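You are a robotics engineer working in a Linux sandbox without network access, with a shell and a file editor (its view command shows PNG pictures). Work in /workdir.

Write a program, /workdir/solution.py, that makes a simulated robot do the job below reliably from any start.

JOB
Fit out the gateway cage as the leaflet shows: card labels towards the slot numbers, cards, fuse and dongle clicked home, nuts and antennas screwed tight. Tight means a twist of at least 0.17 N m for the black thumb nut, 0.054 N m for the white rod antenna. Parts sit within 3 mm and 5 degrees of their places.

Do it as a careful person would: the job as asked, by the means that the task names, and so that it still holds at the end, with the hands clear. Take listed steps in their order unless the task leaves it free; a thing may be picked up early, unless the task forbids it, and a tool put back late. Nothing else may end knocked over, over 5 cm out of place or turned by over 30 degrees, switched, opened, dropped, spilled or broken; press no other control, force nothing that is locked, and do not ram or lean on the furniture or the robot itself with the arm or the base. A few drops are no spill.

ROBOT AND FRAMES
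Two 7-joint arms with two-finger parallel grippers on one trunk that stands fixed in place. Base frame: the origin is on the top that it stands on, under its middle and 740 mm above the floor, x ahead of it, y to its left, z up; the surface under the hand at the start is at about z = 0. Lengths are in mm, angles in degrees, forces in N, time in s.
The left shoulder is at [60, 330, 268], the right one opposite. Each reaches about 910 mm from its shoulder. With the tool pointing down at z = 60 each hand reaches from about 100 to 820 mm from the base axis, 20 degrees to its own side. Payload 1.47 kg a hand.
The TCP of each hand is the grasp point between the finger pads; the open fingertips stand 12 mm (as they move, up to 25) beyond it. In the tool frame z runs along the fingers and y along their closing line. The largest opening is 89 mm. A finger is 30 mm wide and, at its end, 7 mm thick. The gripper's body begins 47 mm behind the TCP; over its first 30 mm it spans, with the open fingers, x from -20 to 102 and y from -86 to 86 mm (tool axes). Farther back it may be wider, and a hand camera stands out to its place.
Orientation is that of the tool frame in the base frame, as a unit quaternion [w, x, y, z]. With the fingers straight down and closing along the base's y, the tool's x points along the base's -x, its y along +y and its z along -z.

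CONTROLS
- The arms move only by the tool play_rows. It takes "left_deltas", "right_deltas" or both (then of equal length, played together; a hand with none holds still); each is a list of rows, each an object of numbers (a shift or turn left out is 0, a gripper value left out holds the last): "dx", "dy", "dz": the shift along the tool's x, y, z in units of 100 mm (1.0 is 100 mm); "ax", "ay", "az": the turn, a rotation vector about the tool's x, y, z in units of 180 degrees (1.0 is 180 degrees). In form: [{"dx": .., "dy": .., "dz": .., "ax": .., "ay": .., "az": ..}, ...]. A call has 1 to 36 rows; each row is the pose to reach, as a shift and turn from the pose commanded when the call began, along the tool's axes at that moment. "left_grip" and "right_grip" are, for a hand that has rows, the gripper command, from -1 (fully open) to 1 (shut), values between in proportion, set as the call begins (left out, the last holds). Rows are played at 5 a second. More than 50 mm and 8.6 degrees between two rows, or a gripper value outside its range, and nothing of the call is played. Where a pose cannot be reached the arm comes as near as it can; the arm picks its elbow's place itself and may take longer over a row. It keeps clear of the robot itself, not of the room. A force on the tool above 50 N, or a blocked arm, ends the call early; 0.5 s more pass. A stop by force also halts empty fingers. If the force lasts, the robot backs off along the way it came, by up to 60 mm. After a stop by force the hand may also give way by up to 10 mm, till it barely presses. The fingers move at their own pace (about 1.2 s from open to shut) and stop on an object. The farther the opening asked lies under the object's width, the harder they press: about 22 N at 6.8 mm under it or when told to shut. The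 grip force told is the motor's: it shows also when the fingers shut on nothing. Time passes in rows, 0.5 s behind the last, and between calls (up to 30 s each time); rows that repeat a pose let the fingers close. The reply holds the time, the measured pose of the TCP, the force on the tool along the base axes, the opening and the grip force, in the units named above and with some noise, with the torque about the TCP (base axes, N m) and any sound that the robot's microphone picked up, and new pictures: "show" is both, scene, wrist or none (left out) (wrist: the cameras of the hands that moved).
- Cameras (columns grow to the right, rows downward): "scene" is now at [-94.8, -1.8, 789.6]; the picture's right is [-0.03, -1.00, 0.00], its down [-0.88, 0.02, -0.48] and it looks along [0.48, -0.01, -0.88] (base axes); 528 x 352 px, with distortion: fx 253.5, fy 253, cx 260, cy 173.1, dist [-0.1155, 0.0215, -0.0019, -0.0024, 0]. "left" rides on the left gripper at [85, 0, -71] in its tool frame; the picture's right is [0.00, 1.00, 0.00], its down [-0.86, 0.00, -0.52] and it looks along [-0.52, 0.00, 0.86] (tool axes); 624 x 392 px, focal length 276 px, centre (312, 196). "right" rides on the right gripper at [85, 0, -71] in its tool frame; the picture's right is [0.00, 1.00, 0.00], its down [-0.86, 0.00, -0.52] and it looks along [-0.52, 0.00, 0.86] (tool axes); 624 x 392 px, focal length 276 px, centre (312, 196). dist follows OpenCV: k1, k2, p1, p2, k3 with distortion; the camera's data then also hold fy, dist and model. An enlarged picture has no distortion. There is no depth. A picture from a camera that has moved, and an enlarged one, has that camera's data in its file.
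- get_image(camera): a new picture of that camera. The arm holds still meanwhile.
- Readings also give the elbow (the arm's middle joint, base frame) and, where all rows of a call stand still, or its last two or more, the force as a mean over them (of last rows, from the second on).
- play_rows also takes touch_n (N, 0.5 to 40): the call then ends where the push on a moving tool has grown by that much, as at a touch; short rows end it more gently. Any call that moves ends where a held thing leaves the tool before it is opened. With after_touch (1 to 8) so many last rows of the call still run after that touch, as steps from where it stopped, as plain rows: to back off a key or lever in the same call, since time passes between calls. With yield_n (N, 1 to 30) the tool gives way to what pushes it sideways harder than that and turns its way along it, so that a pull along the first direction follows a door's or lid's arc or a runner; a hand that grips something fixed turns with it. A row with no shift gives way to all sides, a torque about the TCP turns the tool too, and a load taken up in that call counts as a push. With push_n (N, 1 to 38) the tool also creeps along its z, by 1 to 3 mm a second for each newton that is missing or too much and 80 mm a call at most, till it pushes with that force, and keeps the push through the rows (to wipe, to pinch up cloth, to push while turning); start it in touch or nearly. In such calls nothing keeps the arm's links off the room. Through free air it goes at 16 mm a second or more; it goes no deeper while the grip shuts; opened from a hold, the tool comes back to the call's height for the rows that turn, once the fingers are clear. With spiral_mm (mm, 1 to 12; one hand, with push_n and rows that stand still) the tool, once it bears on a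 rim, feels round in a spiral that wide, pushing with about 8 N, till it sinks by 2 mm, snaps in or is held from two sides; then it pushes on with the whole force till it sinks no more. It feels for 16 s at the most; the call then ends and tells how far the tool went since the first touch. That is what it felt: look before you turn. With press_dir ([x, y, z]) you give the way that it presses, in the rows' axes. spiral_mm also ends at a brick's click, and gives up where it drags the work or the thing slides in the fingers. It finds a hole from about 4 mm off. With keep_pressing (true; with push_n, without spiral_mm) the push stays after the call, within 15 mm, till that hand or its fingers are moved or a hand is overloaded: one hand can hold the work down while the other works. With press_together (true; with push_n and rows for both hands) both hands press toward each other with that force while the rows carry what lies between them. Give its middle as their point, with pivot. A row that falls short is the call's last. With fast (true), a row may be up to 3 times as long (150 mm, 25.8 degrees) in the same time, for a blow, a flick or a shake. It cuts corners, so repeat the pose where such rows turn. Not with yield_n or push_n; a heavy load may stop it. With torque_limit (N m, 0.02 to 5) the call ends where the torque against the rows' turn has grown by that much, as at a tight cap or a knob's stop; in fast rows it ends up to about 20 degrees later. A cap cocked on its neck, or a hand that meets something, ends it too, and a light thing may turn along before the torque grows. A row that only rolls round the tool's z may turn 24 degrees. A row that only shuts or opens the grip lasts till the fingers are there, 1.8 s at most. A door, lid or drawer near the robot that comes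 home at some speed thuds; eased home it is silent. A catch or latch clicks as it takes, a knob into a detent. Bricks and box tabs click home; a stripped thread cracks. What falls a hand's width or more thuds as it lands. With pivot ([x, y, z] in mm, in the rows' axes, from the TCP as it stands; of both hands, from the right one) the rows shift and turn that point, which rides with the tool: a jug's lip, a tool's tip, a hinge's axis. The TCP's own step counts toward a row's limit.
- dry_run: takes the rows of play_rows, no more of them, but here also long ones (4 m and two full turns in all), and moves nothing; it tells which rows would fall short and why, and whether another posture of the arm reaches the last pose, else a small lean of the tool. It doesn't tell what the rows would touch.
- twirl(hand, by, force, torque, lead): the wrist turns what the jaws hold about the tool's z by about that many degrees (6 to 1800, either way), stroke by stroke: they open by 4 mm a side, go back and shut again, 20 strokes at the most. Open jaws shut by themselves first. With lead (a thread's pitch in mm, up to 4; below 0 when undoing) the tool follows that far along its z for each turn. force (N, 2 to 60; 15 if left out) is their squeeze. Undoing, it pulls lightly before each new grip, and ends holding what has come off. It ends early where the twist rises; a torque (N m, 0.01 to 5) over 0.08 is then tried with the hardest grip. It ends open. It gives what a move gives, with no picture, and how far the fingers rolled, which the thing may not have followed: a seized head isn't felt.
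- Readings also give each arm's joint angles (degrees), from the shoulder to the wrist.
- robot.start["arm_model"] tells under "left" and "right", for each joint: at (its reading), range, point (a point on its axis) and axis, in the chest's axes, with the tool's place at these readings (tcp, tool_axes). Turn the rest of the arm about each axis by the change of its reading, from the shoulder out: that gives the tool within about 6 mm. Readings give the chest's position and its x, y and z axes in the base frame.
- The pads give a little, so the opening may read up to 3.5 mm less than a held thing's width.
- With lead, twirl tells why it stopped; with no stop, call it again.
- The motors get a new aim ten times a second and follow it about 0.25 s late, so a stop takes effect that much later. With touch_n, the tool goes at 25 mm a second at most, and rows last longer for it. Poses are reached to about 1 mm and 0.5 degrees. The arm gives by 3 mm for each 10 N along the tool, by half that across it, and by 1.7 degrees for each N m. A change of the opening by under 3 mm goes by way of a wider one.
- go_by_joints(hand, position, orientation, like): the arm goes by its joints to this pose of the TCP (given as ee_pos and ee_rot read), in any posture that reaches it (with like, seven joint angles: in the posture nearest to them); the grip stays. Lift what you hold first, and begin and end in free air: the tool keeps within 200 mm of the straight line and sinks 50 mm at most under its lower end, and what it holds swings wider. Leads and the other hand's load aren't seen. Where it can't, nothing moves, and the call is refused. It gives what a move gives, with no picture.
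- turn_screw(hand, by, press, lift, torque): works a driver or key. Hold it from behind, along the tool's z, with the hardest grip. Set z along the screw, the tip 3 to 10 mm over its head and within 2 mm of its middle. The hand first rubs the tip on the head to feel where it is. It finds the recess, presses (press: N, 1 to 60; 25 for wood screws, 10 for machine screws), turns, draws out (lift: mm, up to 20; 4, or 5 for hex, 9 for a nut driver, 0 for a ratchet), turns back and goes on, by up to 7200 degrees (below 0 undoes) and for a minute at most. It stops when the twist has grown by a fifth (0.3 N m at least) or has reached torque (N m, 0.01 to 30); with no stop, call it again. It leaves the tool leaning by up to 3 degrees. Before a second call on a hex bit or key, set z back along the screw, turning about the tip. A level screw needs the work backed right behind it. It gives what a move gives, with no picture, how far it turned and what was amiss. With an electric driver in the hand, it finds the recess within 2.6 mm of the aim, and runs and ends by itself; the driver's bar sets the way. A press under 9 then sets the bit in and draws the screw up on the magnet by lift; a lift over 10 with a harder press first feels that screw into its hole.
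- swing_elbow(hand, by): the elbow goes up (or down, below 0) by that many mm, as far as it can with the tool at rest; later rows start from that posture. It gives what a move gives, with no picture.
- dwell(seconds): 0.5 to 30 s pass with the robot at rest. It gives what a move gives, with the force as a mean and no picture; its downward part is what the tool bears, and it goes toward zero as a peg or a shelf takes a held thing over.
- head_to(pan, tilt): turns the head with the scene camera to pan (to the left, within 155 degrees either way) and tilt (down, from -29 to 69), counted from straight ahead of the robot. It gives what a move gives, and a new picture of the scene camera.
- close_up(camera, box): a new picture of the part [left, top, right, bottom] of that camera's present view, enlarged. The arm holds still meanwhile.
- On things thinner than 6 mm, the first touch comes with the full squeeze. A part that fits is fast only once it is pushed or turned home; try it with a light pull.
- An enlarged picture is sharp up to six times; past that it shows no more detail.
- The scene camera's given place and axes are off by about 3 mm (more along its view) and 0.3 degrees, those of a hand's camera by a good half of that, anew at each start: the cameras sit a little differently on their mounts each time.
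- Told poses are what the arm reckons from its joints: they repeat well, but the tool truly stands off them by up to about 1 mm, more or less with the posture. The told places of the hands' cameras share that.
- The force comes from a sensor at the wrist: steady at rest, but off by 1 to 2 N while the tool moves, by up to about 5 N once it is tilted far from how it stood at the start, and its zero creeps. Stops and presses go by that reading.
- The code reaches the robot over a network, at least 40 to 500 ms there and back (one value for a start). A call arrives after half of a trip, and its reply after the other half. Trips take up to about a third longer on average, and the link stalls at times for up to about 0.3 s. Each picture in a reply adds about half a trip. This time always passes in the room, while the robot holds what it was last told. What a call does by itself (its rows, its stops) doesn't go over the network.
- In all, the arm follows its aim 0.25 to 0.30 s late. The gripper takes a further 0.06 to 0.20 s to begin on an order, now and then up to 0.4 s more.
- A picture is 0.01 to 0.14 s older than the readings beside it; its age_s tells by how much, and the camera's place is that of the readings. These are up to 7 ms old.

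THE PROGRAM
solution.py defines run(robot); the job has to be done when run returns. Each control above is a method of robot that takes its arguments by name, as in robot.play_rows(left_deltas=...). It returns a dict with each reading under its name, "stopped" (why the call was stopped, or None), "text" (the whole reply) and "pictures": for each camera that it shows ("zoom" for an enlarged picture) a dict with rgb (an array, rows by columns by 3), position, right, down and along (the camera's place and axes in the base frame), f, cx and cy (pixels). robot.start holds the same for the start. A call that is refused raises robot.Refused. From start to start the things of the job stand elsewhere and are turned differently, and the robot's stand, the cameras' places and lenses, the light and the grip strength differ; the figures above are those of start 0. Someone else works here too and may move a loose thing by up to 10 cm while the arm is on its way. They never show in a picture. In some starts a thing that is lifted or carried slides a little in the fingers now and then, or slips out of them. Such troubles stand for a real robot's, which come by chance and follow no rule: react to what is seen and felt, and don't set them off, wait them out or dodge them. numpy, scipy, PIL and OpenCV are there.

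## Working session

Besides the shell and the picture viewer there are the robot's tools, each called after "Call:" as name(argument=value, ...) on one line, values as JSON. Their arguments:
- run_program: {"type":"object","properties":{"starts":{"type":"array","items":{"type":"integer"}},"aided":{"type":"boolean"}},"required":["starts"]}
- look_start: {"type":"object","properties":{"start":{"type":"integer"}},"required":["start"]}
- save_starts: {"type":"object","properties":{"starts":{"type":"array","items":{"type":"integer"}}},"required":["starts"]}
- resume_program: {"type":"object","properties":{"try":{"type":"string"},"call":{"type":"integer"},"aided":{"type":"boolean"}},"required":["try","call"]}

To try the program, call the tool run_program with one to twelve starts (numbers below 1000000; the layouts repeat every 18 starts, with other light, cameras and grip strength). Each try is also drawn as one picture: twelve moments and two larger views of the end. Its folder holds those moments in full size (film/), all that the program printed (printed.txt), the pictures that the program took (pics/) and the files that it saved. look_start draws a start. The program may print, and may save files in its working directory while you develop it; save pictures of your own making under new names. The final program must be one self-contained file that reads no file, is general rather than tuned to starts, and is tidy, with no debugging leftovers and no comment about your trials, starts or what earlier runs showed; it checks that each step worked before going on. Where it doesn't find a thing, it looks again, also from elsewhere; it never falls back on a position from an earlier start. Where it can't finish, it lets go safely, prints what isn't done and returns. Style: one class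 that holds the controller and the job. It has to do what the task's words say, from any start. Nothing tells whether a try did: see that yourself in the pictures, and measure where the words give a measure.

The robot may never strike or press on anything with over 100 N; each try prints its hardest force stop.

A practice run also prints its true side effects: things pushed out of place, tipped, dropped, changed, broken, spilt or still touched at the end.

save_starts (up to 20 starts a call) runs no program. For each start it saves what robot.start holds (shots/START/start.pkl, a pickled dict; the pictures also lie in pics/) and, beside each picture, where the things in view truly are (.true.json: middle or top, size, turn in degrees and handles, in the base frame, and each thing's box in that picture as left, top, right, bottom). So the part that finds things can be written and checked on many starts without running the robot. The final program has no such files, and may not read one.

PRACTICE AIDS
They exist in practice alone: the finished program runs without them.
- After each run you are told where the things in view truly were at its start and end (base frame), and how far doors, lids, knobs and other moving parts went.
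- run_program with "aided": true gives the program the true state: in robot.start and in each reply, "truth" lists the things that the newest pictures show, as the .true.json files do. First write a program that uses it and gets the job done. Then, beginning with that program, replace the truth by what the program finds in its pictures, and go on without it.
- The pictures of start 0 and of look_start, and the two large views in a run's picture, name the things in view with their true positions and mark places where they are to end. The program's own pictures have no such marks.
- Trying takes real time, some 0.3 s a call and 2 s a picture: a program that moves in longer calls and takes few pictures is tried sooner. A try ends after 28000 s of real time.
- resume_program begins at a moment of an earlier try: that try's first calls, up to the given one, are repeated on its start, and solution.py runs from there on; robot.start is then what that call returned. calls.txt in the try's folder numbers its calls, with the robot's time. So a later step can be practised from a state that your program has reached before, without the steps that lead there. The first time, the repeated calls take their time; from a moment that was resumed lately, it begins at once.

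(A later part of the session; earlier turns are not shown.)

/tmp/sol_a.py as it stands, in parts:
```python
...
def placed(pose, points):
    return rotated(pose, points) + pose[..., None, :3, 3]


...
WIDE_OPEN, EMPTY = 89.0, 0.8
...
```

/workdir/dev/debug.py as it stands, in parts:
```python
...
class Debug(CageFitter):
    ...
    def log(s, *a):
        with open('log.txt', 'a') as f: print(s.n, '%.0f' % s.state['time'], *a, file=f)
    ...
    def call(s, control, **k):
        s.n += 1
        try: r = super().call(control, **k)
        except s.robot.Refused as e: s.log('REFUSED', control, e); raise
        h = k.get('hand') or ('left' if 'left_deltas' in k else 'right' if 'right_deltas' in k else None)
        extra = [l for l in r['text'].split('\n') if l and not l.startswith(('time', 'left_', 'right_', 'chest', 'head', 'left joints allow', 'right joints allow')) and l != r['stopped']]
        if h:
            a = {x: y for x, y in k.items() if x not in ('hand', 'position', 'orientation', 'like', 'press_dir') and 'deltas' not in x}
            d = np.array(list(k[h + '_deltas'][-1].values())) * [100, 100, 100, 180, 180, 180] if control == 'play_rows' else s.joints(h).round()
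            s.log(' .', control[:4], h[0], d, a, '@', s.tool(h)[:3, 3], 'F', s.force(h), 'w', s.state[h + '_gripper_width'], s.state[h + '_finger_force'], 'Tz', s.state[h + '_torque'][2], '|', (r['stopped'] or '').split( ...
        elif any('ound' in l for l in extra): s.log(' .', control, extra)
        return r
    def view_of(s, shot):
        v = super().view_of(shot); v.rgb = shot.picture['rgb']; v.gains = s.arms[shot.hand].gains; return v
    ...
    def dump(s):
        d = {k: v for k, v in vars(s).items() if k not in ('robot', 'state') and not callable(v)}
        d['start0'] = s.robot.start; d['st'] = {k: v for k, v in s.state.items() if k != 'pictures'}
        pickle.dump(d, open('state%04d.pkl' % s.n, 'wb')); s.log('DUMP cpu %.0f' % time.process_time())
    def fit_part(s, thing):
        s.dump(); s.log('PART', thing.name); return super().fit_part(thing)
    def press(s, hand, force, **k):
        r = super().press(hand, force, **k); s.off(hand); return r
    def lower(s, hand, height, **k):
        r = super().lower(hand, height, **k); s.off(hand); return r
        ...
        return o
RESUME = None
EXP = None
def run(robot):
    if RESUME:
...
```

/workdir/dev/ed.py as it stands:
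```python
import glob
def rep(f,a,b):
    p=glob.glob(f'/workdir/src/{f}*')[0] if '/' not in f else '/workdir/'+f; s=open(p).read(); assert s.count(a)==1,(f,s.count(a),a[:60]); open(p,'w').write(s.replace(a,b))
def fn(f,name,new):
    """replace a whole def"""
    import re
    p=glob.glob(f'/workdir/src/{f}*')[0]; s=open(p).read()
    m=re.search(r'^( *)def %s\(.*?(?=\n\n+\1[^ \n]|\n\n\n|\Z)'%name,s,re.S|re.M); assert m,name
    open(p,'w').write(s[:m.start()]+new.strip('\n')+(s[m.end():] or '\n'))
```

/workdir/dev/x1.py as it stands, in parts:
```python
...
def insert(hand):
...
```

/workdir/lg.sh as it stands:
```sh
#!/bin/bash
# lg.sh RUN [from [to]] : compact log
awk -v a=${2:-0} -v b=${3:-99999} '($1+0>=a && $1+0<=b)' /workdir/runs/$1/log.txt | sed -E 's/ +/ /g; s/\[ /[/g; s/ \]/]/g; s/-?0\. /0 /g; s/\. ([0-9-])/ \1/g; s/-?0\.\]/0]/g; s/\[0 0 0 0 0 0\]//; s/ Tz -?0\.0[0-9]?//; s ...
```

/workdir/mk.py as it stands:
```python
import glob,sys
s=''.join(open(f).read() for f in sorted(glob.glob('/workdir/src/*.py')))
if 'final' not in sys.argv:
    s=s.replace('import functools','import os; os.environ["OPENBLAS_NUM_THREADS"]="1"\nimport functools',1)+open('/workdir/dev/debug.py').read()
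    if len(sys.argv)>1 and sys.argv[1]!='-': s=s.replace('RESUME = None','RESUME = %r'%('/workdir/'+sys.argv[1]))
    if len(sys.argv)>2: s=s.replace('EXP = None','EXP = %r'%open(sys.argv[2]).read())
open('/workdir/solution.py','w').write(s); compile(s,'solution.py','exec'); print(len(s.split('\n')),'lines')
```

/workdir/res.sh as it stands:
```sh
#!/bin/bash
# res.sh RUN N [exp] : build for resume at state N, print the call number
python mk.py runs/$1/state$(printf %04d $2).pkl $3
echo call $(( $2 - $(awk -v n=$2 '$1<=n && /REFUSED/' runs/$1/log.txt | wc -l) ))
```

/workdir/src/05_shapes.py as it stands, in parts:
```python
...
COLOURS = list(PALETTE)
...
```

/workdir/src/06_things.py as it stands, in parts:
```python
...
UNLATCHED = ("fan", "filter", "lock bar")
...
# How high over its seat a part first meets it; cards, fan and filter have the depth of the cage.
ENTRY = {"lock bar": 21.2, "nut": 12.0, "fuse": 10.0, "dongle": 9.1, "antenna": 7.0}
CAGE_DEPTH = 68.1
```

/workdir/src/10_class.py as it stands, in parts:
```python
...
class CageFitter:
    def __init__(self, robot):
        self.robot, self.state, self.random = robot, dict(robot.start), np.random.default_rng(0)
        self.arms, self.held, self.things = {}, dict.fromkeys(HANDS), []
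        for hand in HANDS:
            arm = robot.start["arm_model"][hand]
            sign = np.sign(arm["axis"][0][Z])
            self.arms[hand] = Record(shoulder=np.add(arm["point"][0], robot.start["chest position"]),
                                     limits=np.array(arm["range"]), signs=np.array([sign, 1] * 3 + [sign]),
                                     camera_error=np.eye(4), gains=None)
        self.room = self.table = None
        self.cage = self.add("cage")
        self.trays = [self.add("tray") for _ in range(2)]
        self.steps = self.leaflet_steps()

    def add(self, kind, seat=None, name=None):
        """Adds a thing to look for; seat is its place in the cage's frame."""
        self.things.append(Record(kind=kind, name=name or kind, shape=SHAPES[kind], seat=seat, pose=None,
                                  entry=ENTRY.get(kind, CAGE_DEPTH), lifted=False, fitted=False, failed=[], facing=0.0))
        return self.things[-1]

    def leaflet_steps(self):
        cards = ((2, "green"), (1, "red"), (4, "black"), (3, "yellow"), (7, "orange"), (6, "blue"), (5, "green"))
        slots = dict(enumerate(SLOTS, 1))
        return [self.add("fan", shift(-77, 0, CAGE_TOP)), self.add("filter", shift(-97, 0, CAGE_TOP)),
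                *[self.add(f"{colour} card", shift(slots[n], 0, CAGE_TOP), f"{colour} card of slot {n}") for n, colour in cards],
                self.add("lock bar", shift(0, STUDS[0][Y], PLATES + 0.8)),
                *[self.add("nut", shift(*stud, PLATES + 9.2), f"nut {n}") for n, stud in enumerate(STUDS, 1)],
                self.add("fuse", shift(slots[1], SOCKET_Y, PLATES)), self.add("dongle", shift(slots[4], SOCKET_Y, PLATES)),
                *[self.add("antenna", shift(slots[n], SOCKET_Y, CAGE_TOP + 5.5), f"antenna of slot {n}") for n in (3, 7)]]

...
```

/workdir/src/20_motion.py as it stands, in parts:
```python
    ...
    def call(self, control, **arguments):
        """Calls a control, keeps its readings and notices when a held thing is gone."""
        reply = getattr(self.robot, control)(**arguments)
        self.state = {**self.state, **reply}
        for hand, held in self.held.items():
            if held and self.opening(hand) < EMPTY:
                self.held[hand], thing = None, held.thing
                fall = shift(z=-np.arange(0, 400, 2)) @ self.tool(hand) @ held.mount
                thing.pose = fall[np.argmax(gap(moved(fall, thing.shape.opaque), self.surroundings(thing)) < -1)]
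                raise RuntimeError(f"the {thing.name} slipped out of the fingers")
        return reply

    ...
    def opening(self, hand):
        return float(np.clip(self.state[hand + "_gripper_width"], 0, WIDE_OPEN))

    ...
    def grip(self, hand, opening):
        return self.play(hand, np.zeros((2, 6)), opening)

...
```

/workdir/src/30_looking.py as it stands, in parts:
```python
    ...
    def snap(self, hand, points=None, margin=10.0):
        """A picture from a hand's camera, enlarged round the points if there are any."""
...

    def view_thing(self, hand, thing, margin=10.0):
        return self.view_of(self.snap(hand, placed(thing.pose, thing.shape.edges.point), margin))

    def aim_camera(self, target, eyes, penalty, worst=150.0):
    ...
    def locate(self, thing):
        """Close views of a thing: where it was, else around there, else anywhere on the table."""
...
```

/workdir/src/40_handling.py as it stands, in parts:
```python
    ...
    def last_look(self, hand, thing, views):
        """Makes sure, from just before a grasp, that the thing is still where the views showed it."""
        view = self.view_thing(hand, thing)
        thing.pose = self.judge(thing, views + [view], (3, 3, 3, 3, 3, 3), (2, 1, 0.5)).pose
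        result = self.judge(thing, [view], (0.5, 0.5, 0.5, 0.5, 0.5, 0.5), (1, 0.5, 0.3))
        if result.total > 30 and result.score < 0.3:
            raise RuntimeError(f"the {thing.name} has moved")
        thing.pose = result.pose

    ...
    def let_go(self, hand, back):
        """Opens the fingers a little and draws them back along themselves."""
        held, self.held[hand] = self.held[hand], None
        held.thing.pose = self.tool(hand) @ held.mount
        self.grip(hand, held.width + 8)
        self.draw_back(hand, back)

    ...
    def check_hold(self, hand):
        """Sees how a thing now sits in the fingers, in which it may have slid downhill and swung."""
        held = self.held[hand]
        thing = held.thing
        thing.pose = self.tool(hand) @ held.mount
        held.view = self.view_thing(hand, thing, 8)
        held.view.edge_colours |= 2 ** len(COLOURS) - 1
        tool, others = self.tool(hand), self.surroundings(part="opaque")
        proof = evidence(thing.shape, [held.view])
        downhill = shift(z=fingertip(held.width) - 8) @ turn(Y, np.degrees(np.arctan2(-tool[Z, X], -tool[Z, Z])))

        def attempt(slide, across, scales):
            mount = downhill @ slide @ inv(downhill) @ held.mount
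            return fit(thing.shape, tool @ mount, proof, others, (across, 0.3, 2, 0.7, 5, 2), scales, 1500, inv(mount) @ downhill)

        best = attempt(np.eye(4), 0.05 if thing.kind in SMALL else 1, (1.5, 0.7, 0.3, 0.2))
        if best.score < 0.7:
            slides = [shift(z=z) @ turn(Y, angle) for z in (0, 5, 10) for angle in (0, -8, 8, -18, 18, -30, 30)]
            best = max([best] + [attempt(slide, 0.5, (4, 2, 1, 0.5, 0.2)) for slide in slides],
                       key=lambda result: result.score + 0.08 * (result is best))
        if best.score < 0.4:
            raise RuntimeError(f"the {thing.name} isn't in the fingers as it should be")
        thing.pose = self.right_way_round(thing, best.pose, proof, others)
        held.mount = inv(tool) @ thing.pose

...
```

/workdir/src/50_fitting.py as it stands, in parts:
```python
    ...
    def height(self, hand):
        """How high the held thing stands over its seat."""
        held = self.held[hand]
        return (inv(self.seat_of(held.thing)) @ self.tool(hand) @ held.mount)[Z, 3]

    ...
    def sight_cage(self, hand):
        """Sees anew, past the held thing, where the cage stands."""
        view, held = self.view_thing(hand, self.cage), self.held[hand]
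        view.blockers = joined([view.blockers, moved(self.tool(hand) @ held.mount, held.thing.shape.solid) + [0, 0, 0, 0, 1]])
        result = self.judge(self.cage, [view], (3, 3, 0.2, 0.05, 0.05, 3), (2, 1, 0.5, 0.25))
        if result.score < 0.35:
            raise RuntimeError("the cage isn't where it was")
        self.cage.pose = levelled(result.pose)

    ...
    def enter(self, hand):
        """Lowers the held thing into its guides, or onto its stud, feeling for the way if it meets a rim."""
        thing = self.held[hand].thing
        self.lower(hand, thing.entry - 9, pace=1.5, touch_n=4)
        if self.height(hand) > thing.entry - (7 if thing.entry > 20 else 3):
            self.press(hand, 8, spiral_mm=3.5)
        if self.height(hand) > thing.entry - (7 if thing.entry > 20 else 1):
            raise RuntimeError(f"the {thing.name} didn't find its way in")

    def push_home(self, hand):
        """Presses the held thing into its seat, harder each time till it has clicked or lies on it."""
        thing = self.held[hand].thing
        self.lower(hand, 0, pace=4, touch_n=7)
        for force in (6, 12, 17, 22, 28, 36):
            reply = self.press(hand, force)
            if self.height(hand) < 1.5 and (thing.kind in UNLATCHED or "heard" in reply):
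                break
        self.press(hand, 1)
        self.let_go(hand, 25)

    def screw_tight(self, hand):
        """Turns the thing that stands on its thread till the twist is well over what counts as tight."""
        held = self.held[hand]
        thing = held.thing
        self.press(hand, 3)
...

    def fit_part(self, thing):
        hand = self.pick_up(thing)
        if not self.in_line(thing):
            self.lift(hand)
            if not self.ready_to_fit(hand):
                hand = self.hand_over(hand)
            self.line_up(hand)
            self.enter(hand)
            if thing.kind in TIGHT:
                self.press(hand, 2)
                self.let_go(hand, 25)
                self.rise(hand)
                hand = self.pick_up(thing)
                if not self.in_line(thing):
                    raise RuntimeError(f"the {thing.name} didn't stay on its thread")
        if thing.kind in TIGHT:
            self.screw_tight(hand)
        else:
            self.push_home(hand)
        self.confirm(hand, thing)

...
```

```bash
cd /workdir && W=175 ./lg.sh 019_start4 | grep -E 'SAY|PART|HOLD|OFF|twir|push_n|heard|TOUCH|JUDGE (cage|.* 2 merit)' | sed -E 's/by: 1800.*\} //; s/the twist at the wrist rose to the//'
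```

```text
842 1242 SAY the fan is fitted
842 1242 SAY the filter is fitted
842 1242 SAY the green card of slot 2 is fitted
842 1242 SAY the red card of slot 1 is fitted
842 1242 SAY the black card of slot 4 is fitted
842 1242 SAY the yellow card of slot 3 is fitted
842 1242 SAY the orange card of slot 7 is fitted
842 1242 SAY the blue card of slot 6 is fitted
842 1242 SAY the green card of slot 5 is fitted
842 1242 SAY the lock bar is fitted
842 1242 PART nut 1
849 1251 JUDGE nut 1 2 merit 0.82 score 0.86 n 227 at [298.5 108.1 12.5] up 1.00 fc 0 moved [0.2 1.1 -1.2 -0.3 -1.6 0]
865 1279 HOLD nut 1 score 0.72 n 82 fc 0 [0 0.2 -0.6 -0.3 1.9 0]
868 1282 HOLD nut 1 score 0.85 n 81 fc 0 [0 -0.1 0.7 0.5 -0.4 -0.1]
870 1283 JUDGE cage 1 merit 0.28 score 0.43 n 1410 at [336.1 -160.4 51.6] up 1.00 fc 0 moved [0.4 0.7 0 0 0 -0.2]
873 1286 HOLD nut 1 score 0.82 n 80 fc 0 [0 -0.1 -0.6 0 0.3 0]
875 1288 JUDGE cage 1 merit 0.28 score 0.44 n 1261 at [336.7 -160.3 51.6] up 1.00 fc 0 moved [0 0.7 0 0 0 0.2]
878 1292 r [0.3 0 13.1 0 0 0] {touch_n: 4} @ [289 -45.9 132.2] F [0.6 0.7 1.9] w 23.2 28.3 | row 5 (right hand): TOUCH 
878 1292 OFF [-0.4 -0.2 12.5 -0.1 -0.2 0]
879 1297 r  {push_n: 8, spiral_mm: 3.5} @ [286.6 -45.2 124.1] F [1 0.6 2.3] w 23.2 27.9 | row 4 (right hand): it sank and bears again, or is held from two sides [the right too
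879 1297 OFF [1.8 -0.2 4.4 0.1 0.4 0]
880 1298 r  {push_n: 2} @ [286.6 -45.2 124.1] F [0.6 0.9 1.9] w 23.2 27.7
880 1298 OFF [1.8 -0.2 4.4 0.1 0.4 0]
888 1307 JUDGE nut 1 2 merit 0.89 score 0.93 n 218 at [287.8 -45.9 102.] up 1.00 fc 0 moved [-0.8 0.2 -1.1 -0.1 0.5 0]
899 1325 l  {push_n: 3} @ [287.7 -45.3 122.] F [0 2.9 4.] w 24.0 27.5
899 1325 OFF [1.1 -0.2 4.2 -0.1 -0.6 0]
900 1389 . twir l [28 4 31 132 -2 45 -154.] {@ [288.6 -45.9 118.9] F [1.1 0.8 -0.7] w 36.8 0.1 | [fingers rolled: 1070.0, str
900 1389 SAY off [-1.3 0.7 1.1 0 0 0]
901 1449 . twir l [23 6 36 131 -4 46 -153.] {@ [288.2 -45.8 115.3] F [0.9 0.8 -0.6] w 36.8 0.0 | [fingers rolled: 900.0, stro
901 1449 SAY off [-1.8 1.2 -2.5 0 0 0]
902 1483 . twir l [33 5 26 131 -3 45 47.] {@ [287.9 -45.8 115.5] F [0.9 1.1 -0.8] w 36.4 0.0 | the twist at the wrist rose to
902 1483 SAY off [0.6 -0.9 -2.3 0 0 0]
906 1487 SAY the nut 1 is fitted
906 1487 PART nut 2
914 1495 JUDGE nut 2 2 merit 0.84 score 0.88 n 218 at [306.2 204.2 12.] up 1.00 fc 0 moved [-1.1 0.5 -2.2 1.6 0.8 0]
927 1516 HOLD nut 2 score 0.87 n 78 fc 0 [0 -0.1 -0.4 -0.2 1.7 0]
930 1520 HOLD nut 2 score 0.92 n 77 fc 0 [0 0.3 0.5 0.1 0 0.1]
932 1522 JUDGE cage 1 merit 0.38 score 0.47 n 925 at [335.5 -160.9 51.5] up 1.00 fc 0 moved [0.6 -1.3 -0.1 0 0 0.3]
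935 1525 HOLD nut 2 score 0.94 n 80 fc 0 [0 -0.3 0.3 0.1 -0.4 -0.1]
937 1526 JUDGE cage 1 merit 0.41 score 0.50 n 837 at [336 -160.5 51.3] up 1.00 fc 0 moved [-0.4 0.6 -0.2 0 0 -0.3]
940 1531 l [0.2 0 13.5 0 0 0] {touch_n: 4} @ [289.5 -274.9 124.2] F [1.4 0.9 -0.2] w 22.3 28.1 | row 10 (left hand): TOUCH 
940 1531 OFF [0.2 0.7 4.1 0 -0.3 0]
941 1533 l  {push_n: 2} @ [289.5 -274.9 124.2] F [-0.5 4.4 2.1] w 22.3 27.9
941 1533 OFF [0.3 0.7 4.1 0.1 -0.4 0]
951 1546 JUDGE nut 2 2 merit 0.84 score 0.88 n 223 at [289.8 -274.6 102.2] up 1.00 fc 0 moved [0.3 -0.3 -0.5 -0.5 0.3 0]
963 1565 l  {push_n: 3} @ [289.6 -275.2 122.4] F [1.1 2.9 3.3] w 23.6 27.2
963 1565 OFF [0.2 0.2 4 -0.4 -0.4 0]
964 1629 . twir l [40 50 45 76 -36 69 -157.] {@ [290.3 -274.2 119.7] F [1.2 1 -0.3] w 36.4 0.1 | [fingers rolled: 1130.0, str
964 1629 SAY off [-0.9 -0.9 1.3 0 0 0]
965 1690 . twir l [40 50 45 75 -36 70 -158.] {@ [289.5 -275 118.2] F [1.4 0.9 -0.7] w 34.4 0.0 | [fingers rolled: 900.0, stro
965 1690 SAY off [-0.1 -0.4 -0.2 0 0 0]
966 1715 . twir l [48 45 31 76 -24 65 -77.] {@ [289.7 -274.7 117.4] F [1.3 1 -0.6] w 34.4 0.1 | the twist at the wrist rose t
966 1715 SAY off [-0.6 0.2 -1 0 0 0]
970 1718 SAY the nut 2 is fitted
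970 1718 PART fuse
978 1728 JUDGE fuse 2 merit 0.80 score 0.84 n 213 at [577.8 -515.1 17.2] up 1.00 fc 0 moved [0.1 -0.1 -1 -0.8 -0.5 0]
991 1751 HOLD fuse score 0.83 n 68 fc 0 [0 0.1 -0.5 0.2 -0.4 0]
994 1755 HOLD fuse score 0.82 n 69 fc 0 [0 0.1 -0.2 0 -0.1 0]
996 1756 JUDGE cage 1 merit 0.39 score 0.51 n 1601 at [335.6 -160.1 51.6] up 1.00 fc 0 moved [-0.4 -0.5 0.1 0 0 0]
999 1760 HOLD fuse score 0.82 n 68 fc 0 [0 -0.3 0.4 0 0.1 0]
1001 1761 JUDGE cage 1 merit 0.41 score 0.53 n 1275 at [335.2 -160.2 51.6] up 1.00 fc 0 moved [0.1 -0.4 0.1 0 0 0]
1003 1765 r [-0.1 0 12.8 0 0 0] {touch_n: 4} @ [375.1 -108.6 128.3] F [1.7 1.9 -0.5] w 13.9 27.9 | row 8 (right hand): TOUCH 
1003 1765 OFF [-0.4 0 6.4 -0.4 0.2 0]
1004 1766 r [-0.1 0 6.4 0 0 0] {touch_n: 7} @ [375.1 -108.7 126.9] F [0.9 1.5 -0.4] w 13.9 28.2 | row 2 (right hand): TOUCH 
1004 1766 OFF [-0.3 0 5 -0.4 0.2 0]
1005 1767 r  {push_n: 6} @ [375.1 -108.7 126.8] F [-0.4 1.3 4.8] w 13.9 28.1
1005 1767 OFF [-0.5 0.1 4.9 -0.3 0.4 0]
1006 1769 r  {push_n: 12} @ [375.2 -108.4 126.3] F [-2.7 -0.5 11.] w 13.9 27.6
1006 1769 OFF [-0.7 0.2 4.4 -0.3 0.3 0]
1007 1770 r  {push_n: 17} @ [374.9 -108.4 122.] F [-4.7 -2.1 15.9] w 13.9 27.8 | [heard: snap]
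1007 1770 OFF [-0.7 -0.1 0.1 -0.3 0.3 0]
1008 1772 r  {push_n: 1} @ [374.8 -108.6 122.2] F [0.7 1.3 1.5] w 13.9 27.8
1008 1772 OFF [-0.5 -0.2 0.3 -0.3 0.3 0]
1012 1775 SAY the fuse is fitted
1012 1775 PART dongle
1018 1782 JUDGE dongle 2 merit 0.85 score 0.90 n 172 at [290.1 -470 26.7] up 0.98 fc 0 moved [0.3 -0.9 -0.7 -0.8 -0.3 -2.1]
1032 1807 HOLD dongle score 1.00 n 27 fc 0 [-0.2 0.1 -0.4 0 -0.7 0.2]
1035 1811 HOLD dongle score 0.98 n 27 fc 0 [0 0.1 0.2 0.2 0.1 0.1]
1037 1813 JUDGE cage 1 merit 0.47 score 0.54 n 2783 at [335.6 -159.9 51.9] up 1.00 fc 0 moved [-0.3 0.4 0.3 0 0 0.1]
1040 1816 HOLD dongle score 0.98 n 27 fc 0 [0.1 0 0.3 0 0.1 -0.1]
1042 1818 JUDGE cage 1 merit 0.47 score 0.55 n 2458 at [335.6 -159.7 51.8] up 1.00 fc 0 moved [-0.1 0 0.3 0 0 0]
1044 1821 r [3.3 -0.1 12.5 0 0 0] {touch_n: 4} @ [382.5 -180 138.4] F [1 1.3 -0.1] w 8.8 27.8 | row 7 (right hand): TOUCH 
1044 1821 OFF [0 0.6 6.3 0.3 0 0.1]
1045 1826 r  {push_n: 8, spiral_mm: 3.5} @ [382.4 -179.3 133.4] F [0.5 0.7 2.] w 8.8 28.0 | row 4 (right hand): it sank and bears again, or is held from two sides [the right t
1045 1826 OFF [0.2 0.4 1.3 -0.1 0.6 0.1]
1046 1827 OFF [0.2 0.4 1.3 -0.1 0.6 0.1]
1047 1829 r  {push_n: 6} @ [382.5 -179.2 133.4] F [-0.5 0.5 4.5] w 8.8 27.5
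1047 1829 OFF [0.3 0.4 1.3 0 0.6 0.1]
1048 1830 r  {push_n: 12} @ [382.7 -179.2 132.3] F [-3.2 -0.8 11.4] w 8.8 27.0
1048 1830 OFF [0.3 0.4 0.2 0.3 0.6 0.1]
1049 1832 r  {push_n: 17} @ [383 -179.1 132.] F [-5.1 -1.8 16.5] w 8.8 27.5
1049 1832 OFF [0.3 0.2 -0.1 0.4 0.7 0.1]
1050 1833 r  {push_n: 22} @ [383.2 -179 131.8] F [-7.9 -2.5 23.8] w 8.8 27.8
1050 1833 OFF [0.4 0.1 -0.3 0.5 0.7 0.1]
1051 1835 r  {push_n: 28} @ [383.1 -179 131.5] F [-8.5 -2 27.8] w 8.8 28.2
1051 1835 OFF [0.5 0.2 -0.6 0.5 0.6 0.1]
1052 1836 r  {push_n: 36} @ [384.3 -178.9 131.] F [-10.3 -3.9 35.8] w 9.2 28.0
1052 1836 OFF [0.5 -1.1 -1.1 0.4 0.7 0.1]
1053 1838 r  {push_n: 1} @ [383.2 -179.2 131.7] F [3.9 1.3 1.2] w 8.8 27.7
1053 1838 OFF [0.4 -0.7 -0.5 -0.4 0.5 0.1]
1057 1842 SAY the dongle is fitted
1057 1842 PART antenna of slot 3
1063 1850 JUDGE antenna of slot 3 2 merit 0.78 score 0.88 n 330 at [286.3 -414.6 35.6] up 1.00 fc 0 moved [0 -0.1 0.3 0.1 0 0]
1077 1871 HOLD antenna of slot 3 score 0.87 n 122 fc 0 [0 0 -0.3 0.5 -0.1 0]
1081 1875 HOLD antenna of slot 3 score 0.85 n 125 fc 0 [0 0.1 -0.3 -0.3 0.1 0]
1083 1876 JUDGE cage 1 merit 0.46 score 0.52 n 2609 at [335.1 -159.8 51.7] up 1.00 fc 0 moved [0.1 -0.6 0.1 0 0 0.1]
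1086 1880 HOLD antenna of slot 3 score 0.85 n 125 fc 0 [0 -0.4 0.2 0 -0.3 0.1]
1088 1881 JUDGE cage 1 merit 0.40 score 0.46 n 2451 at [335 -159.7 51.7] up 1.00 fc 0 moved [-0.2 0 0.1 0 0 -0.1]
1091 1886 r [0 -0.1 13.2 0 0 0] {touch_n: 4} @ [375.3 -156 158.7] F [1.8 1.4 1.2] w 12.4 27.3 | row 8 (right hand): TOUCH 
1091 1886 OFF [0.4 0.2 3.9 -0.1 0.1 0]
1092 1887 r  {push_n: 2} @ [375.4 -155.9 158.7] F [0 0.6 4.] w 12.4 28.6
1092 1887 OFF [0.5 0.3 3.9 0 0.1 0]
1100 1896 JUDGE antenna of slot 3 2 merit 0.73 score 0.85 n 353 at [375.1 -156.1 119.3] up 1.00 fc 0 moved [-0.4 -0.4 -0.4 -0.1 0 0]
1111 1914 l  {push_n: 3} @ [374.9 -156.4 157.7] F [0.6 2.4 3.8] w 12.8 28.4
1111 1914 OFF [-0.3 -0.5 3.4 -0.2 0.1 0]
1112 1976 . twir l [18 34 49 96 -29 64 -170] {@ [375.6 -156.1 155.] F [1.1 0.2 -0.7] w 19.6 0.2 | [fingers rolled: 1100.0, strokes: 7]
1112 1976 SAY off [-1.3 0 0.7 0 0 0]
1113 2036 . twir l [16 35 52 96 -30 64 -169.] {@ [375.3 -157 153.4] F [0.8 0.4 -0.4] w 19.6 0.0 | [fingers rolled: 900.0, strokes: 6]
1113 2036 SAY off [-0.2 1.1 -0.9 0 0 0]
1114 2060 . twir l [27 29 37 96 -20 60 -90] {@ [375.5 -156.8 153.1] F [0.6 0.5 -0.5] w 19.6 0.0 |  torqu
1114 2060 SAY off [1.3 0.1 -1.2 0 0 0]
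1118 2063 SAY the antenna of slot 3 is fitted
1118 2063 PART antenna of slot 7
1125 2073 JUDGE antenna of slot 7 2 merit 0.78 score 0.87 n 328 at [286.4 -364.7 35.6] up 1.00 fc 0 moved [0.2 -0.4 0.3 0.1 0 0]
1139 2093 HOLD antenna of slot 7 score 0.87 n 140 fc 0 [0 0.1 -0.5 -0.3 -0.1 0]
1142 2097 HOLD antenna of slot 7 score 0.87 n 140 fc 0 [0 0 0.4 -0.1 0 0]
1144 2098 JUDGE cage 1 merit 0.36 score 0.48 n 1467 at [335.1 -159.8 51.6] up 1.00 fc 0 moved [0.1 0.1 0.1 0 0 0]
1147 2102 HOLD antenna of slot 7 score 0.84 n 139 fc 0 [0 -0.1 -0.1 0.2 -0.1 0]
1149 2104 JUDGE cage 1 merit 0.32 score 0.46 n 1135 at [335 -159.5 51.6] up 1.00 fc 0 moved [-0.3 -0.2 0 0 0 0]
1152 2108 r [0 0 13 0 0 0] {touch_n: 4} @ [376.3 -251.5 161.3] F [1.3 1.2 0.5] w 12.8 27.9 | row 7 (right hand): TOUCH 
1152 2108 OFF [0.1 0.6 3.9 0.2 0.1 0]
1153 2110 r  {push_n: 2} @ [376.4 -251.5 161.3] F [0.1 1 3.2] w 12.8 28.6
1153 2110 OFF [0.2 0.6 3.9 0.2 0.1 0]
1161 2118 JUDGE antenna of slot 7 2 merit 0.51 score 0.71 n 356 at [376.4 -251.8 119.] up 1.00 fc 0 moved [0.1 -0.6 -0.7 -0.7 0 0]
1172 2138 l  {push_n: 3} @ [375.8 -252.1 157.9] F [0.4 2.1 4.5] w 12.8 27.7
1172 2138 OFF [0.3 -0.9 3.1 -0.5 -0.2 0]
1173 2200 . twir l [38 50 42 65 -31 76 -159.] {@ [377.8 -251.6 155.6] F [0.9 0.6 -0.8] w 19.6 0.1 | [fingers rolled: 1090.0, strokes: 7]
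1173 2200 SAY off [-0.6 -0.6 0.8 0 0 0]
1174 2277 . twir l [44 47 30 66 -23 73 -94.] {@ [378 -251.4 153.4] F [1.1 0.5 -1.1] w 19.6 0.0 |  torque
1174 2277 SAY off [-2.3 0.9 -1.4 0 0 0]
1178 2281 SAY the antenna of slot 7 is fitted
1179 2284 SAY the cage is fitted out
```

View /workdir/runs/019_start4/film.png

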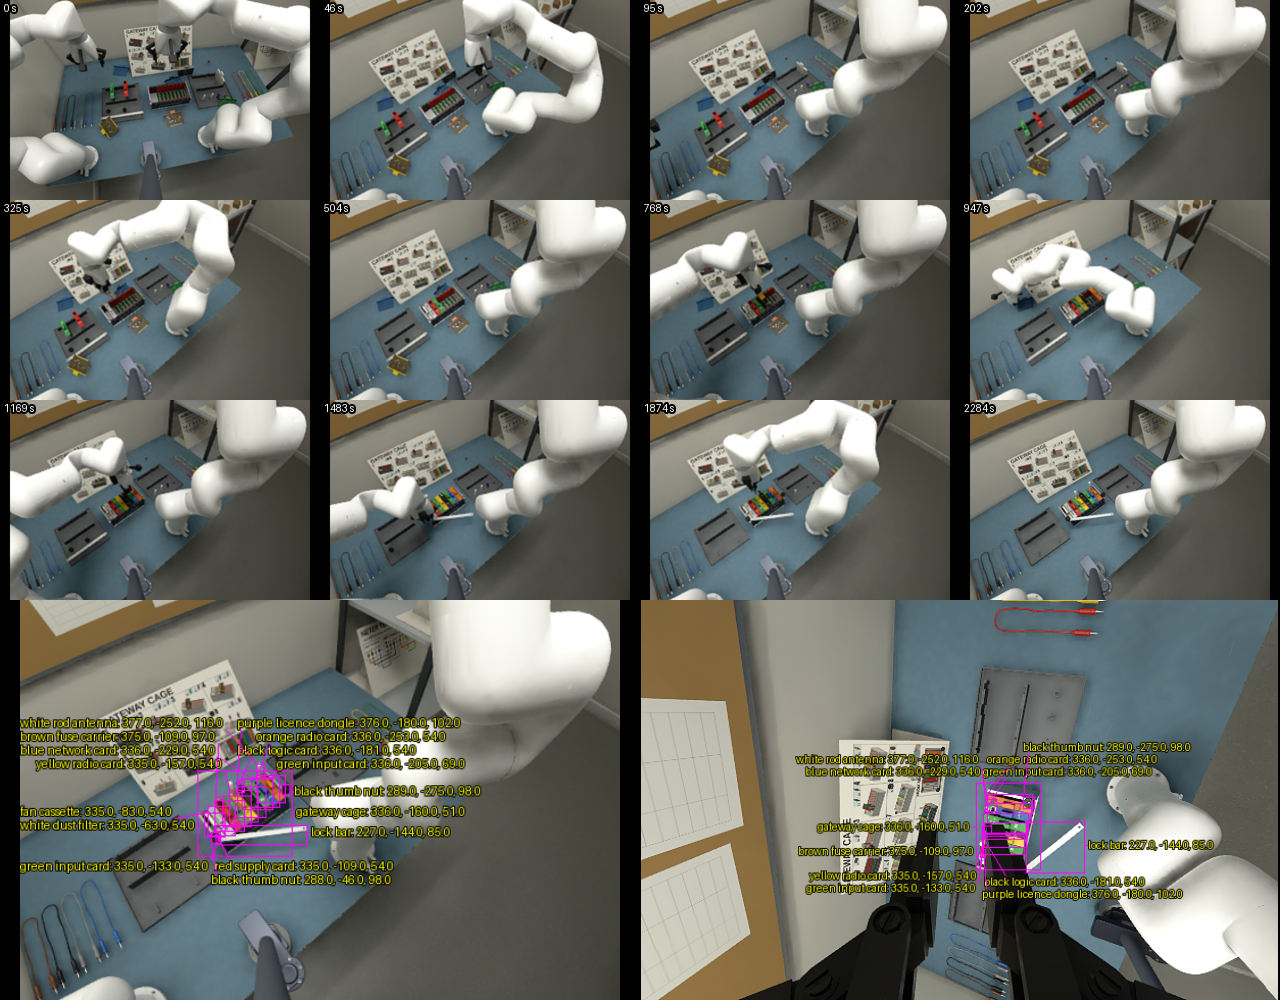

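```bash
cd /workdir; grep -hE '^(1045|879) .*spiral' runs/019_start4/log.txt | sed -E 's/.*\| //'; grep -h "heard" runs/018_start[034]/log.txt | grep -oE "(\{[^}]*\}).*heard[^']*" | sed -E 's/@.*heard/ heard/' | sort | uniq -c; grep -c "push_n': 36" runs/018*/log.txt; W=150 ./lg.sh 018_start4 785 801 | grep -E 'OFF|push|TOUCH'; W=150 ./lg.sh 018_start4 713 726
```

```text
row 4 (right hand): it sank and bears again, or is held from two sides ['the right tool went since the first touch: [-2.6, 0.5, -7.8]']
row 4 (right hand): it sank and bears again, or is held from two sides ['the right tool went since the first touch: [-0.5, 0.6, -3.6]', 'heard: snap']
      1 {'by': 1800, 'lead': 0.7, 'torque': 0.22100000000000003}  heard: pop, pop, thud, thud
      1 {'left_grip': 1.0}  heard: snap, snap
     16 {'push_n': 22}  heard: snap
      1 {}  heard: thud
runs/018_start0/log.txt:1
runs/018_start3/log.txt:0
runs/018_start4/log.txt:0
790 1181 OFF [0.2 0.2 59.3 0.2 0.1 0.3]
791 1185 l [0.2 0.8 59.3 0 0 0] {touch_n: 7} @ [335.5 -206.4 127.1] F [1 0.7 -1.2] w 30.0 28.2 | row 13 (left hand): TOUCH 
791 1185 OFF [0.1 -0.3 16.1 0 0.2 0.1]
792 1186 l  {push_n: 6} @ [335.5 -206.7 127.1] F [-0.8 4.5 6.5] w 30.0 27.8 Tz -0.18
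792 1186 OFF [0.3 -0.2 16.1 0.1 0.4 0.1]
793 1188 l  {push_n: 12} @ [335.5 -206.9 126.4] F [-2.1 7.1 11.] w 30.0 27.6 Tz -0.11
793 1188 OFF [0.5 -0.3 15.4 0 0.4 0.1]
794 1189 l  {push_n: 17} @ [335.5 -207.1 122.] F [-1.7 6.6 10] w 30.0 27.8
794 1189 OFF [0.7 -0.3 11 0 0.4 0.1]
795 1190 l  {push_n: 22} @ [335.9 -206.7 111.3] F [-3.4 10.6 15.8] w 30.0 27.5 Tz -0.13 | [heard: snap]
795 1190 OFF [0.3 0.1 0.3 0 0.4 0.2]
796 1192 l  {push_n: 1} @ [335.8 -206.6 111.3] F [0.5 1 -0.4] w 30.0 28.1 Tz 0.1
796 1192 OFF [0.3 0 0.3 0 0.2 0.2]
713 1058 HOLD green card of slot 5 score 0.61 n 237 change(tool) [-2.2 -0.1 1.2 -0.3 -0.1 -0.5]
714 1063 . go_b r [25 17 0 106 47 68 59.]  @ [477.9 25.2 207.] F [0.7 0.6 1.5] w 2.4 24.7
715 1064 . go_b r [33 22 1 104 50 66 63.]  @ [429.8 99.4 189.5] F [0.9 0.6 1.1] w 2.4 24.7 Tz 0.1
716 1065 l  {g0.10} @ [281.1 298.8 664.9] F [1.1 0.5 0.4] w 40.0 0.1
717 1068 . go_b l [-7 51 3 79 42 130 -133.]  @ [453.4 203.3 186.3] F [1.1 1 0.3] w 40.0 0.0
719 1070 HOLD green card of slot 5 score 0.62 n 228 change(tool) [0.1 -0.1 -0.2 -0.1 0.1 -0.2]
720 1071 l [-0.4 -1.1 15 0.1 -0.1 0.2] {touch_n: 8} @ [441.5 193.5 185.3] F [0.9 1.3 -0.2] w 40.0 0.0
722 1072 JUDGE green card of slot 5 2 merit 0.00 score 0.51 n 302 at [366.3 143.7 185.5] up 0.01 moved [-0.6 -3.4 -1 0.4 0 0]
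722 1072 JUDGE green card of slot 5 1 merit 0.18 score 0.54 n 116 at [366.5 143.5 186.] up 0.01 moved [0.5 0.1 0 0 0 -0.3]
723 1074 l [0.3 3.7 9 0.5 -0.1 0.5] {touch_n: 8} @ [432.2 191.1 186.1] F [1.3 1.3 -0.2] w 40.0 0.1
724 1076 l [0.2 0.1 26.9 0.1 -0.1 0.1] {touch_n: 5} @ [420.7 183.1 186.5] F [1 0.9 -0.1] w 40.0 0.1 | row 7 (left hand): TOUCH 
725 1077 l [0 0 -35 0 0 0]  @ [449.8 203.7 186.7] F [0.9 1.1 0] w 40.0 0.1
725 1077 SAY the fingers didnt get round the green card of slot 5
726 1080 . go_b l [9 -32 0 72 0 115 -60]  @ [280.6 298.7 665.3] F [0.6 0.9 0.3] w 40.0 0.1
```

```bash
cd /workdir && grep -n "snap, snap" runs/018*/log.txt | cut -c1-60; grep -n "push_n': 36" runs/018_start0/log.txt | cut -c1-30; W=150 ./lg.sh 018_start0 290 367 | grep -vE 'go_b|touch_n: [68]\}.*[0-9]$|\{g' | head -50
```

```text
runs/018_start3/log.txt:1044:1235 2081  . play l [0. 0. 0. 0
269:361 611  . play r [0. 0. 0
293 505 JUDGE green card of slot 2 3 merit 0.70 score 0.75 n 1223 at [205.9 -186.7 11.2] up 0.00 moved [-0.4 -0.1 -0.3 0.1 0.3 -0.1]
293 505 JUDGE green card of slot 2 1 merit 0.74 score 0.83 n 349 at [205.5 -185.8 11.9] up -0.00 moved [-0.6 -1 -0.1 0 0.3 0]
295 509 l [-0.2 0.5 27.3 -0.1 0.3 -0.3] {touch_n: 5} @ [159.3 -160.9 38.8] F [0.1 0 0.1] w 16.0 0.0
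297 513 l [0 0 -40 0 0 0]  @ [158.8 -161 78.4] F [0.6 0.4 -0.8] w 2.3 18.8
298 515 l [0 0 -85.4 0 0 0]  @ [159.1 -160.7 164.3] F [0.2 0.4 -0.3] w 2.3 18.4
300 517 HOLD green card of slot 2 score 0.79 n 285 change(tool) [0 -0.5 0.1 0.3 0.2 0]
307 533 HOLD green card of slot 2 score 0.82 n 282 change(tool) [-0.2 0.9 1 0.2 -0.5 -0.3]
310 536 JUDGE green card of slot 2 2 merit 0.65 score 0.74 n 357 at [388.3 148 179.8] up 0.78 moved [-0.6 0 0.1 0 -0.3 0.3]
310 536 JUDGE green card of slot 2 1 merit 0.00 score 0.43 n 76 at [387.9 148.1 179.9] up 0.79 moved [0.1 -0.2 0.2 0 -0.1 0]
312 541 r [0.3 -1 26.6 0.1 0.6 0] {touch_n: 5} @ [352.9 146.5 224.8] F [-0.3 0.4 -0.1] w 40.2 0.1
313 542 r [-0.1 0.5 0.8 -0.1 -0.1 -0.3]  @ [353.8 146.9 223.6] F [-0.5 0.5 -0.1] w 40.2 0.2
316 547 l [0 0 -60 0 0 0]  @ [390.7 244.3 215.5] F [-0.2 -0.2 0.3] w 10.1 0.1
319 551 HOLD green card of slot 2 score 0.56 n 403 change(tool) [-0.4 0.3 -0.1 0.1 0.3 0.2]
323 560 HOLD green card of slot 2 score 0.61 n 402 change(tool) [-0.1 -0.2 0.2 0.2 -0.1 0.2]
325 562 JUDGE cage 1 merit 0.47 score 0.80 n 1231 at [336.3 -60.3 51.7] up 1.00 moved [0.4 0.2 0.1 0 0 -0.2]
331 570 HOLD green card of slot 2 score 0.58 n 403 change(tool) [0.1 0.1 0 0 -0.1 -0.1]
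333 572 JUDGE cage 1 merit 0.46 score 0.84 n 1068 at [336.1 -60.4 51.6] up 1.00 moved [0.1 -0.2 0 0 0 0]
339 579 HOLD green card of slot 2 score 0.59 n 403 change(tool) [0.2 0 -0.4 -0.1 0 0]
341 581 JUDGE cage 1 merit 0.50 score 0.84 n 1069 at [336 -60.3 51.8] up 1.00 moved [-0.1 -0.1 0.2 0 0 0]
347 588 HOLD green card of slot 2 score 0.58 n 403 change(tool) [-0.6 0 0.5 0 0.1 0.1]
349 590 JUDGE cage 1 merit 0.41 score 0.84 n 1069 at [336.1 -60 51.6] up 1.00 moved [-0.3 0.1 0 0 0 0]
354 598 r [0.1 0 12.5 0 0 0] {touch_n: 4} @ [336.6 -34.2 169.6] F [-0.6 1.7 -0.6] w 30.0 21.7
354 598 OFF [0.1 0.3 59.9 0.1 0.2 0]
355 601 r [0.5 -0.2 59.9 0 0 0] {touch_n: 7} @ [336.1 -33.8 124.9] F [0.2 1.4 -2.8] w 30.0 22.1 | row 13 (right hand): TOUCH 
355 601 OFF [-0.1 -0.2 15.2 0.2 -0.1 0]
356 603 r  {push_n: 6} @ [336.3 -33.6 124.8] F [-1.8 -0.9 4.6] w 30.0 21.8
356 603 OFF [-0.3 0 15.1 0.1 -0.1 0]
357 604 r  {push_n: 12} @ [336.6 -32.9 122.7] F [-3.7 -0.6 8.7] w 30.0 21.6
357 604 OFF [-1.1 0.2 13 -0.1 0 0]
358 606 r  {push_n: 17} @ [336.5 -32.7 115.1] F [-3.2 -0.1 8.5] w 30.0 21.6
358 606 OFF [-1.4 0.2 5.4 0.1 0.2 0]
359 608 r  {push_n: 22} @ [336.3 -32.5 109.6] F [-8.7 -5.5 21.8] w 30.0 21.7
359 608 OFF [-1.5 0 -0.1 0.2 0.1 0]
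360 609 r  {push_n: 28} @ [336.4 -31.8 105.3] F [-11.4 -5.5 26.2] w 30.0 21.4
360 609 OFF [-2.2 0.1 -4.4 0.2 0.1 0.1]
361 611 r  {push_n: 36} @ [336.4 -31.8 105.1] F [-13.2 -7.3 34.1] w 30.0 21.5
361 611 OFF [-2.2 0.2 -4.6 0.2 0 0.1]
362 612 r  {push_n: 1} @ [336.2 -32.2 105.2] F [-2.1 4.3 -1.] w 30.0 22.3
362 612 OFF [-2 0 -4.5 0.2 0.3 0.1]
364 616 r [0 0 -25 0 0 0]  @ [336.3 -34.9 128.8] F [-0.4 0.2 -0.2] w 37.8 0.1
365 617 r [-0.1 0.1 -20 0 0 0]  @ [336.5 -34.9 149.5] F [-0.4 0.2 -0.4] w 37.8 0.1
367 618 JUDGE green card of slot 2 1 merit 0.39 score 0.48 n 431 at [336.3 -32.9 54.5] up 1.00 moved [-0.2 0.2 0.6 0 0.1 0]
367 618 SAY the green card of slot 2 is fitted
367 618 DUMP cpu 87
367 618 PART red card of slot 1
```

```bash
cd /workdir && cat > /tmp/e.py <<'E'
import sys; sys.path.insert(0,'/workdir/dev')
from ed import *
rep('10','PLATES + 0.8','PLATES + 0.3'); rep('10','PLATES + 9.2','PLATES + 8.7'); rep('06','"nut": 12.0','"nut": 12.6')
rep('10','lifted=False, fitted=False, failed=[], facing=0.0))','''facing=0.0, failed=[],
                                  lifted=False, clicked=False, fitted=False))''')
rep('10','''        self.room = self.table = None
''','''        self.room, self.table, self.cage_moved = None, None, False
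''')
rep('20','''            if held and self.opening(hand) < EMPTY:''','''            if held and "snap" in str(reply.get("heard")):
                held.thing.clicked = True
            if held and self.opening(hand) < EMPTY:''')
rep('20','notices when a held thing is gone','notices when a held thing clicks or is gone')
rep('50','''        if result.score < 0.35:
''','''        self.cage_moved = result.score < 0.35
        if self.cage_moved:
''')
rep('50','''        self.lower(hand, thing.entry - 9''','''        thing.clicked = False
        self.lower(hand, thing.entry - 9''')
fn('50','push_home','''
    def push_home(self, hand):
        """Presses the held thing into its seat, harder each time till it has clicked or lies on it."""
        thing = self.held[hand].thing
        self.lower(hand, 0, pace=4, touch_n=7)
        for force in (6, 12, 17, 22, 26, 30, 36):
            self.press(hand, force)
            home = self.height(hand) < 2 and (thing.clicked or thing.kind in UNLATCHED)
            if home:
                break
        self.press(hand, 1)
        if not (home or thing.clicked):
            raise RuntimeError(f"the {thing.name} didn't go home")
        self.let_go(hand, 25)
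''')
rep('50','''    def fit_part(self, thing):
''','''    def fit_part(self, thing):
        if self.cage_moved:
            self.locate(self.cage)
''')
rep('30','''    def view_thing(self, hand, thing, margin=10.0):
        return self.view_of(self.snap(hand, placed(thing.pose, thing.shape.edges.point), margin))
''','''    def view_thing(self, hand, thing, margin=10.0, any_colour=False):
        """An enlarged view of a thing; close to the hand its edges may count whatever shade and sheen make of them."""
        view = self.view_of(self.snap(hand, placed(thing.pose, thing.shape.edges.point), margin))
        view.edge_colours |= any_colour * (2 ** len(COLOURS) - 1)
        return view
''')
rep('40','''self.view_thing(hand, thing, 8)
        held.view.edge_colours |= 2 ** len(COLOURS) - 1
''','''self.view_thing(hand, thing, 8, any_colour=True)
''')
rep('40','''        view = self.view_thing(hand, thing)
''','''        view = self.view_thing(hand, thing, any_colour=True)
''')
rep('dev/debug.py','''        elif any('ound' in l''','''        if TORQUE and control == 'twirl' and 'torque asked' in str(r['stopped']) and s.now.name in ('nut 2', 'antenna of slot 7'):
            T = lambda: s.call('dwell', seconds=.5)[h + '_torque'][2]
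            curve = [T()]; s.grip(h, 0); curve.append(T())
            for i in range(14):
                q = CageFitter.call(s, 'play_rows', **{h + '_deltas': [{'az': (1.5 if i < 8 else 4) / 180}] * 2}); s.n += 1; curve.append(T())
                if 'heard' in q: curve.append(q['heard'])
            s.log('CURVE', s.now.name, curve)
        elif any('ound' in l''')
rep('dev/debug.py','RESUME = None\n','RESUME = None\nTORQUE = True\n')
rep('dev/debug.py',"s.dump(); s.log('PART'","s.now = thing; s.dump(); s.log('PART'")
E
python /tmp/e.py; python mk.py
(OPENBLAS_NUM_THREADS=1 nice nohup python dev/mock2.py 0 1 2 3 4 5 6 7 8 9 10 11 12 13 14 15 16 17 > /tmp/mock_a.txt 2>&1 &) ; sleep 45; cat /tmp/mock_a.txt; free -m
```

```text
1927 lines
0 fan:r22 fil:r26 gre:l77>13 red:r21 bla:r43 yel:l21 ora:l17 blu:r72>8 gre:l25 loc:r36 nut:l26Tr18 nut:r45Tl18 fus:r14 don:l34/15 ant:l14Tl13 ant:l15Tl13 t32
               total        used        free      shared  buff/cache   available
Mem:            3984         499        3364          13         352        3485
Swap:              0           0           0
```

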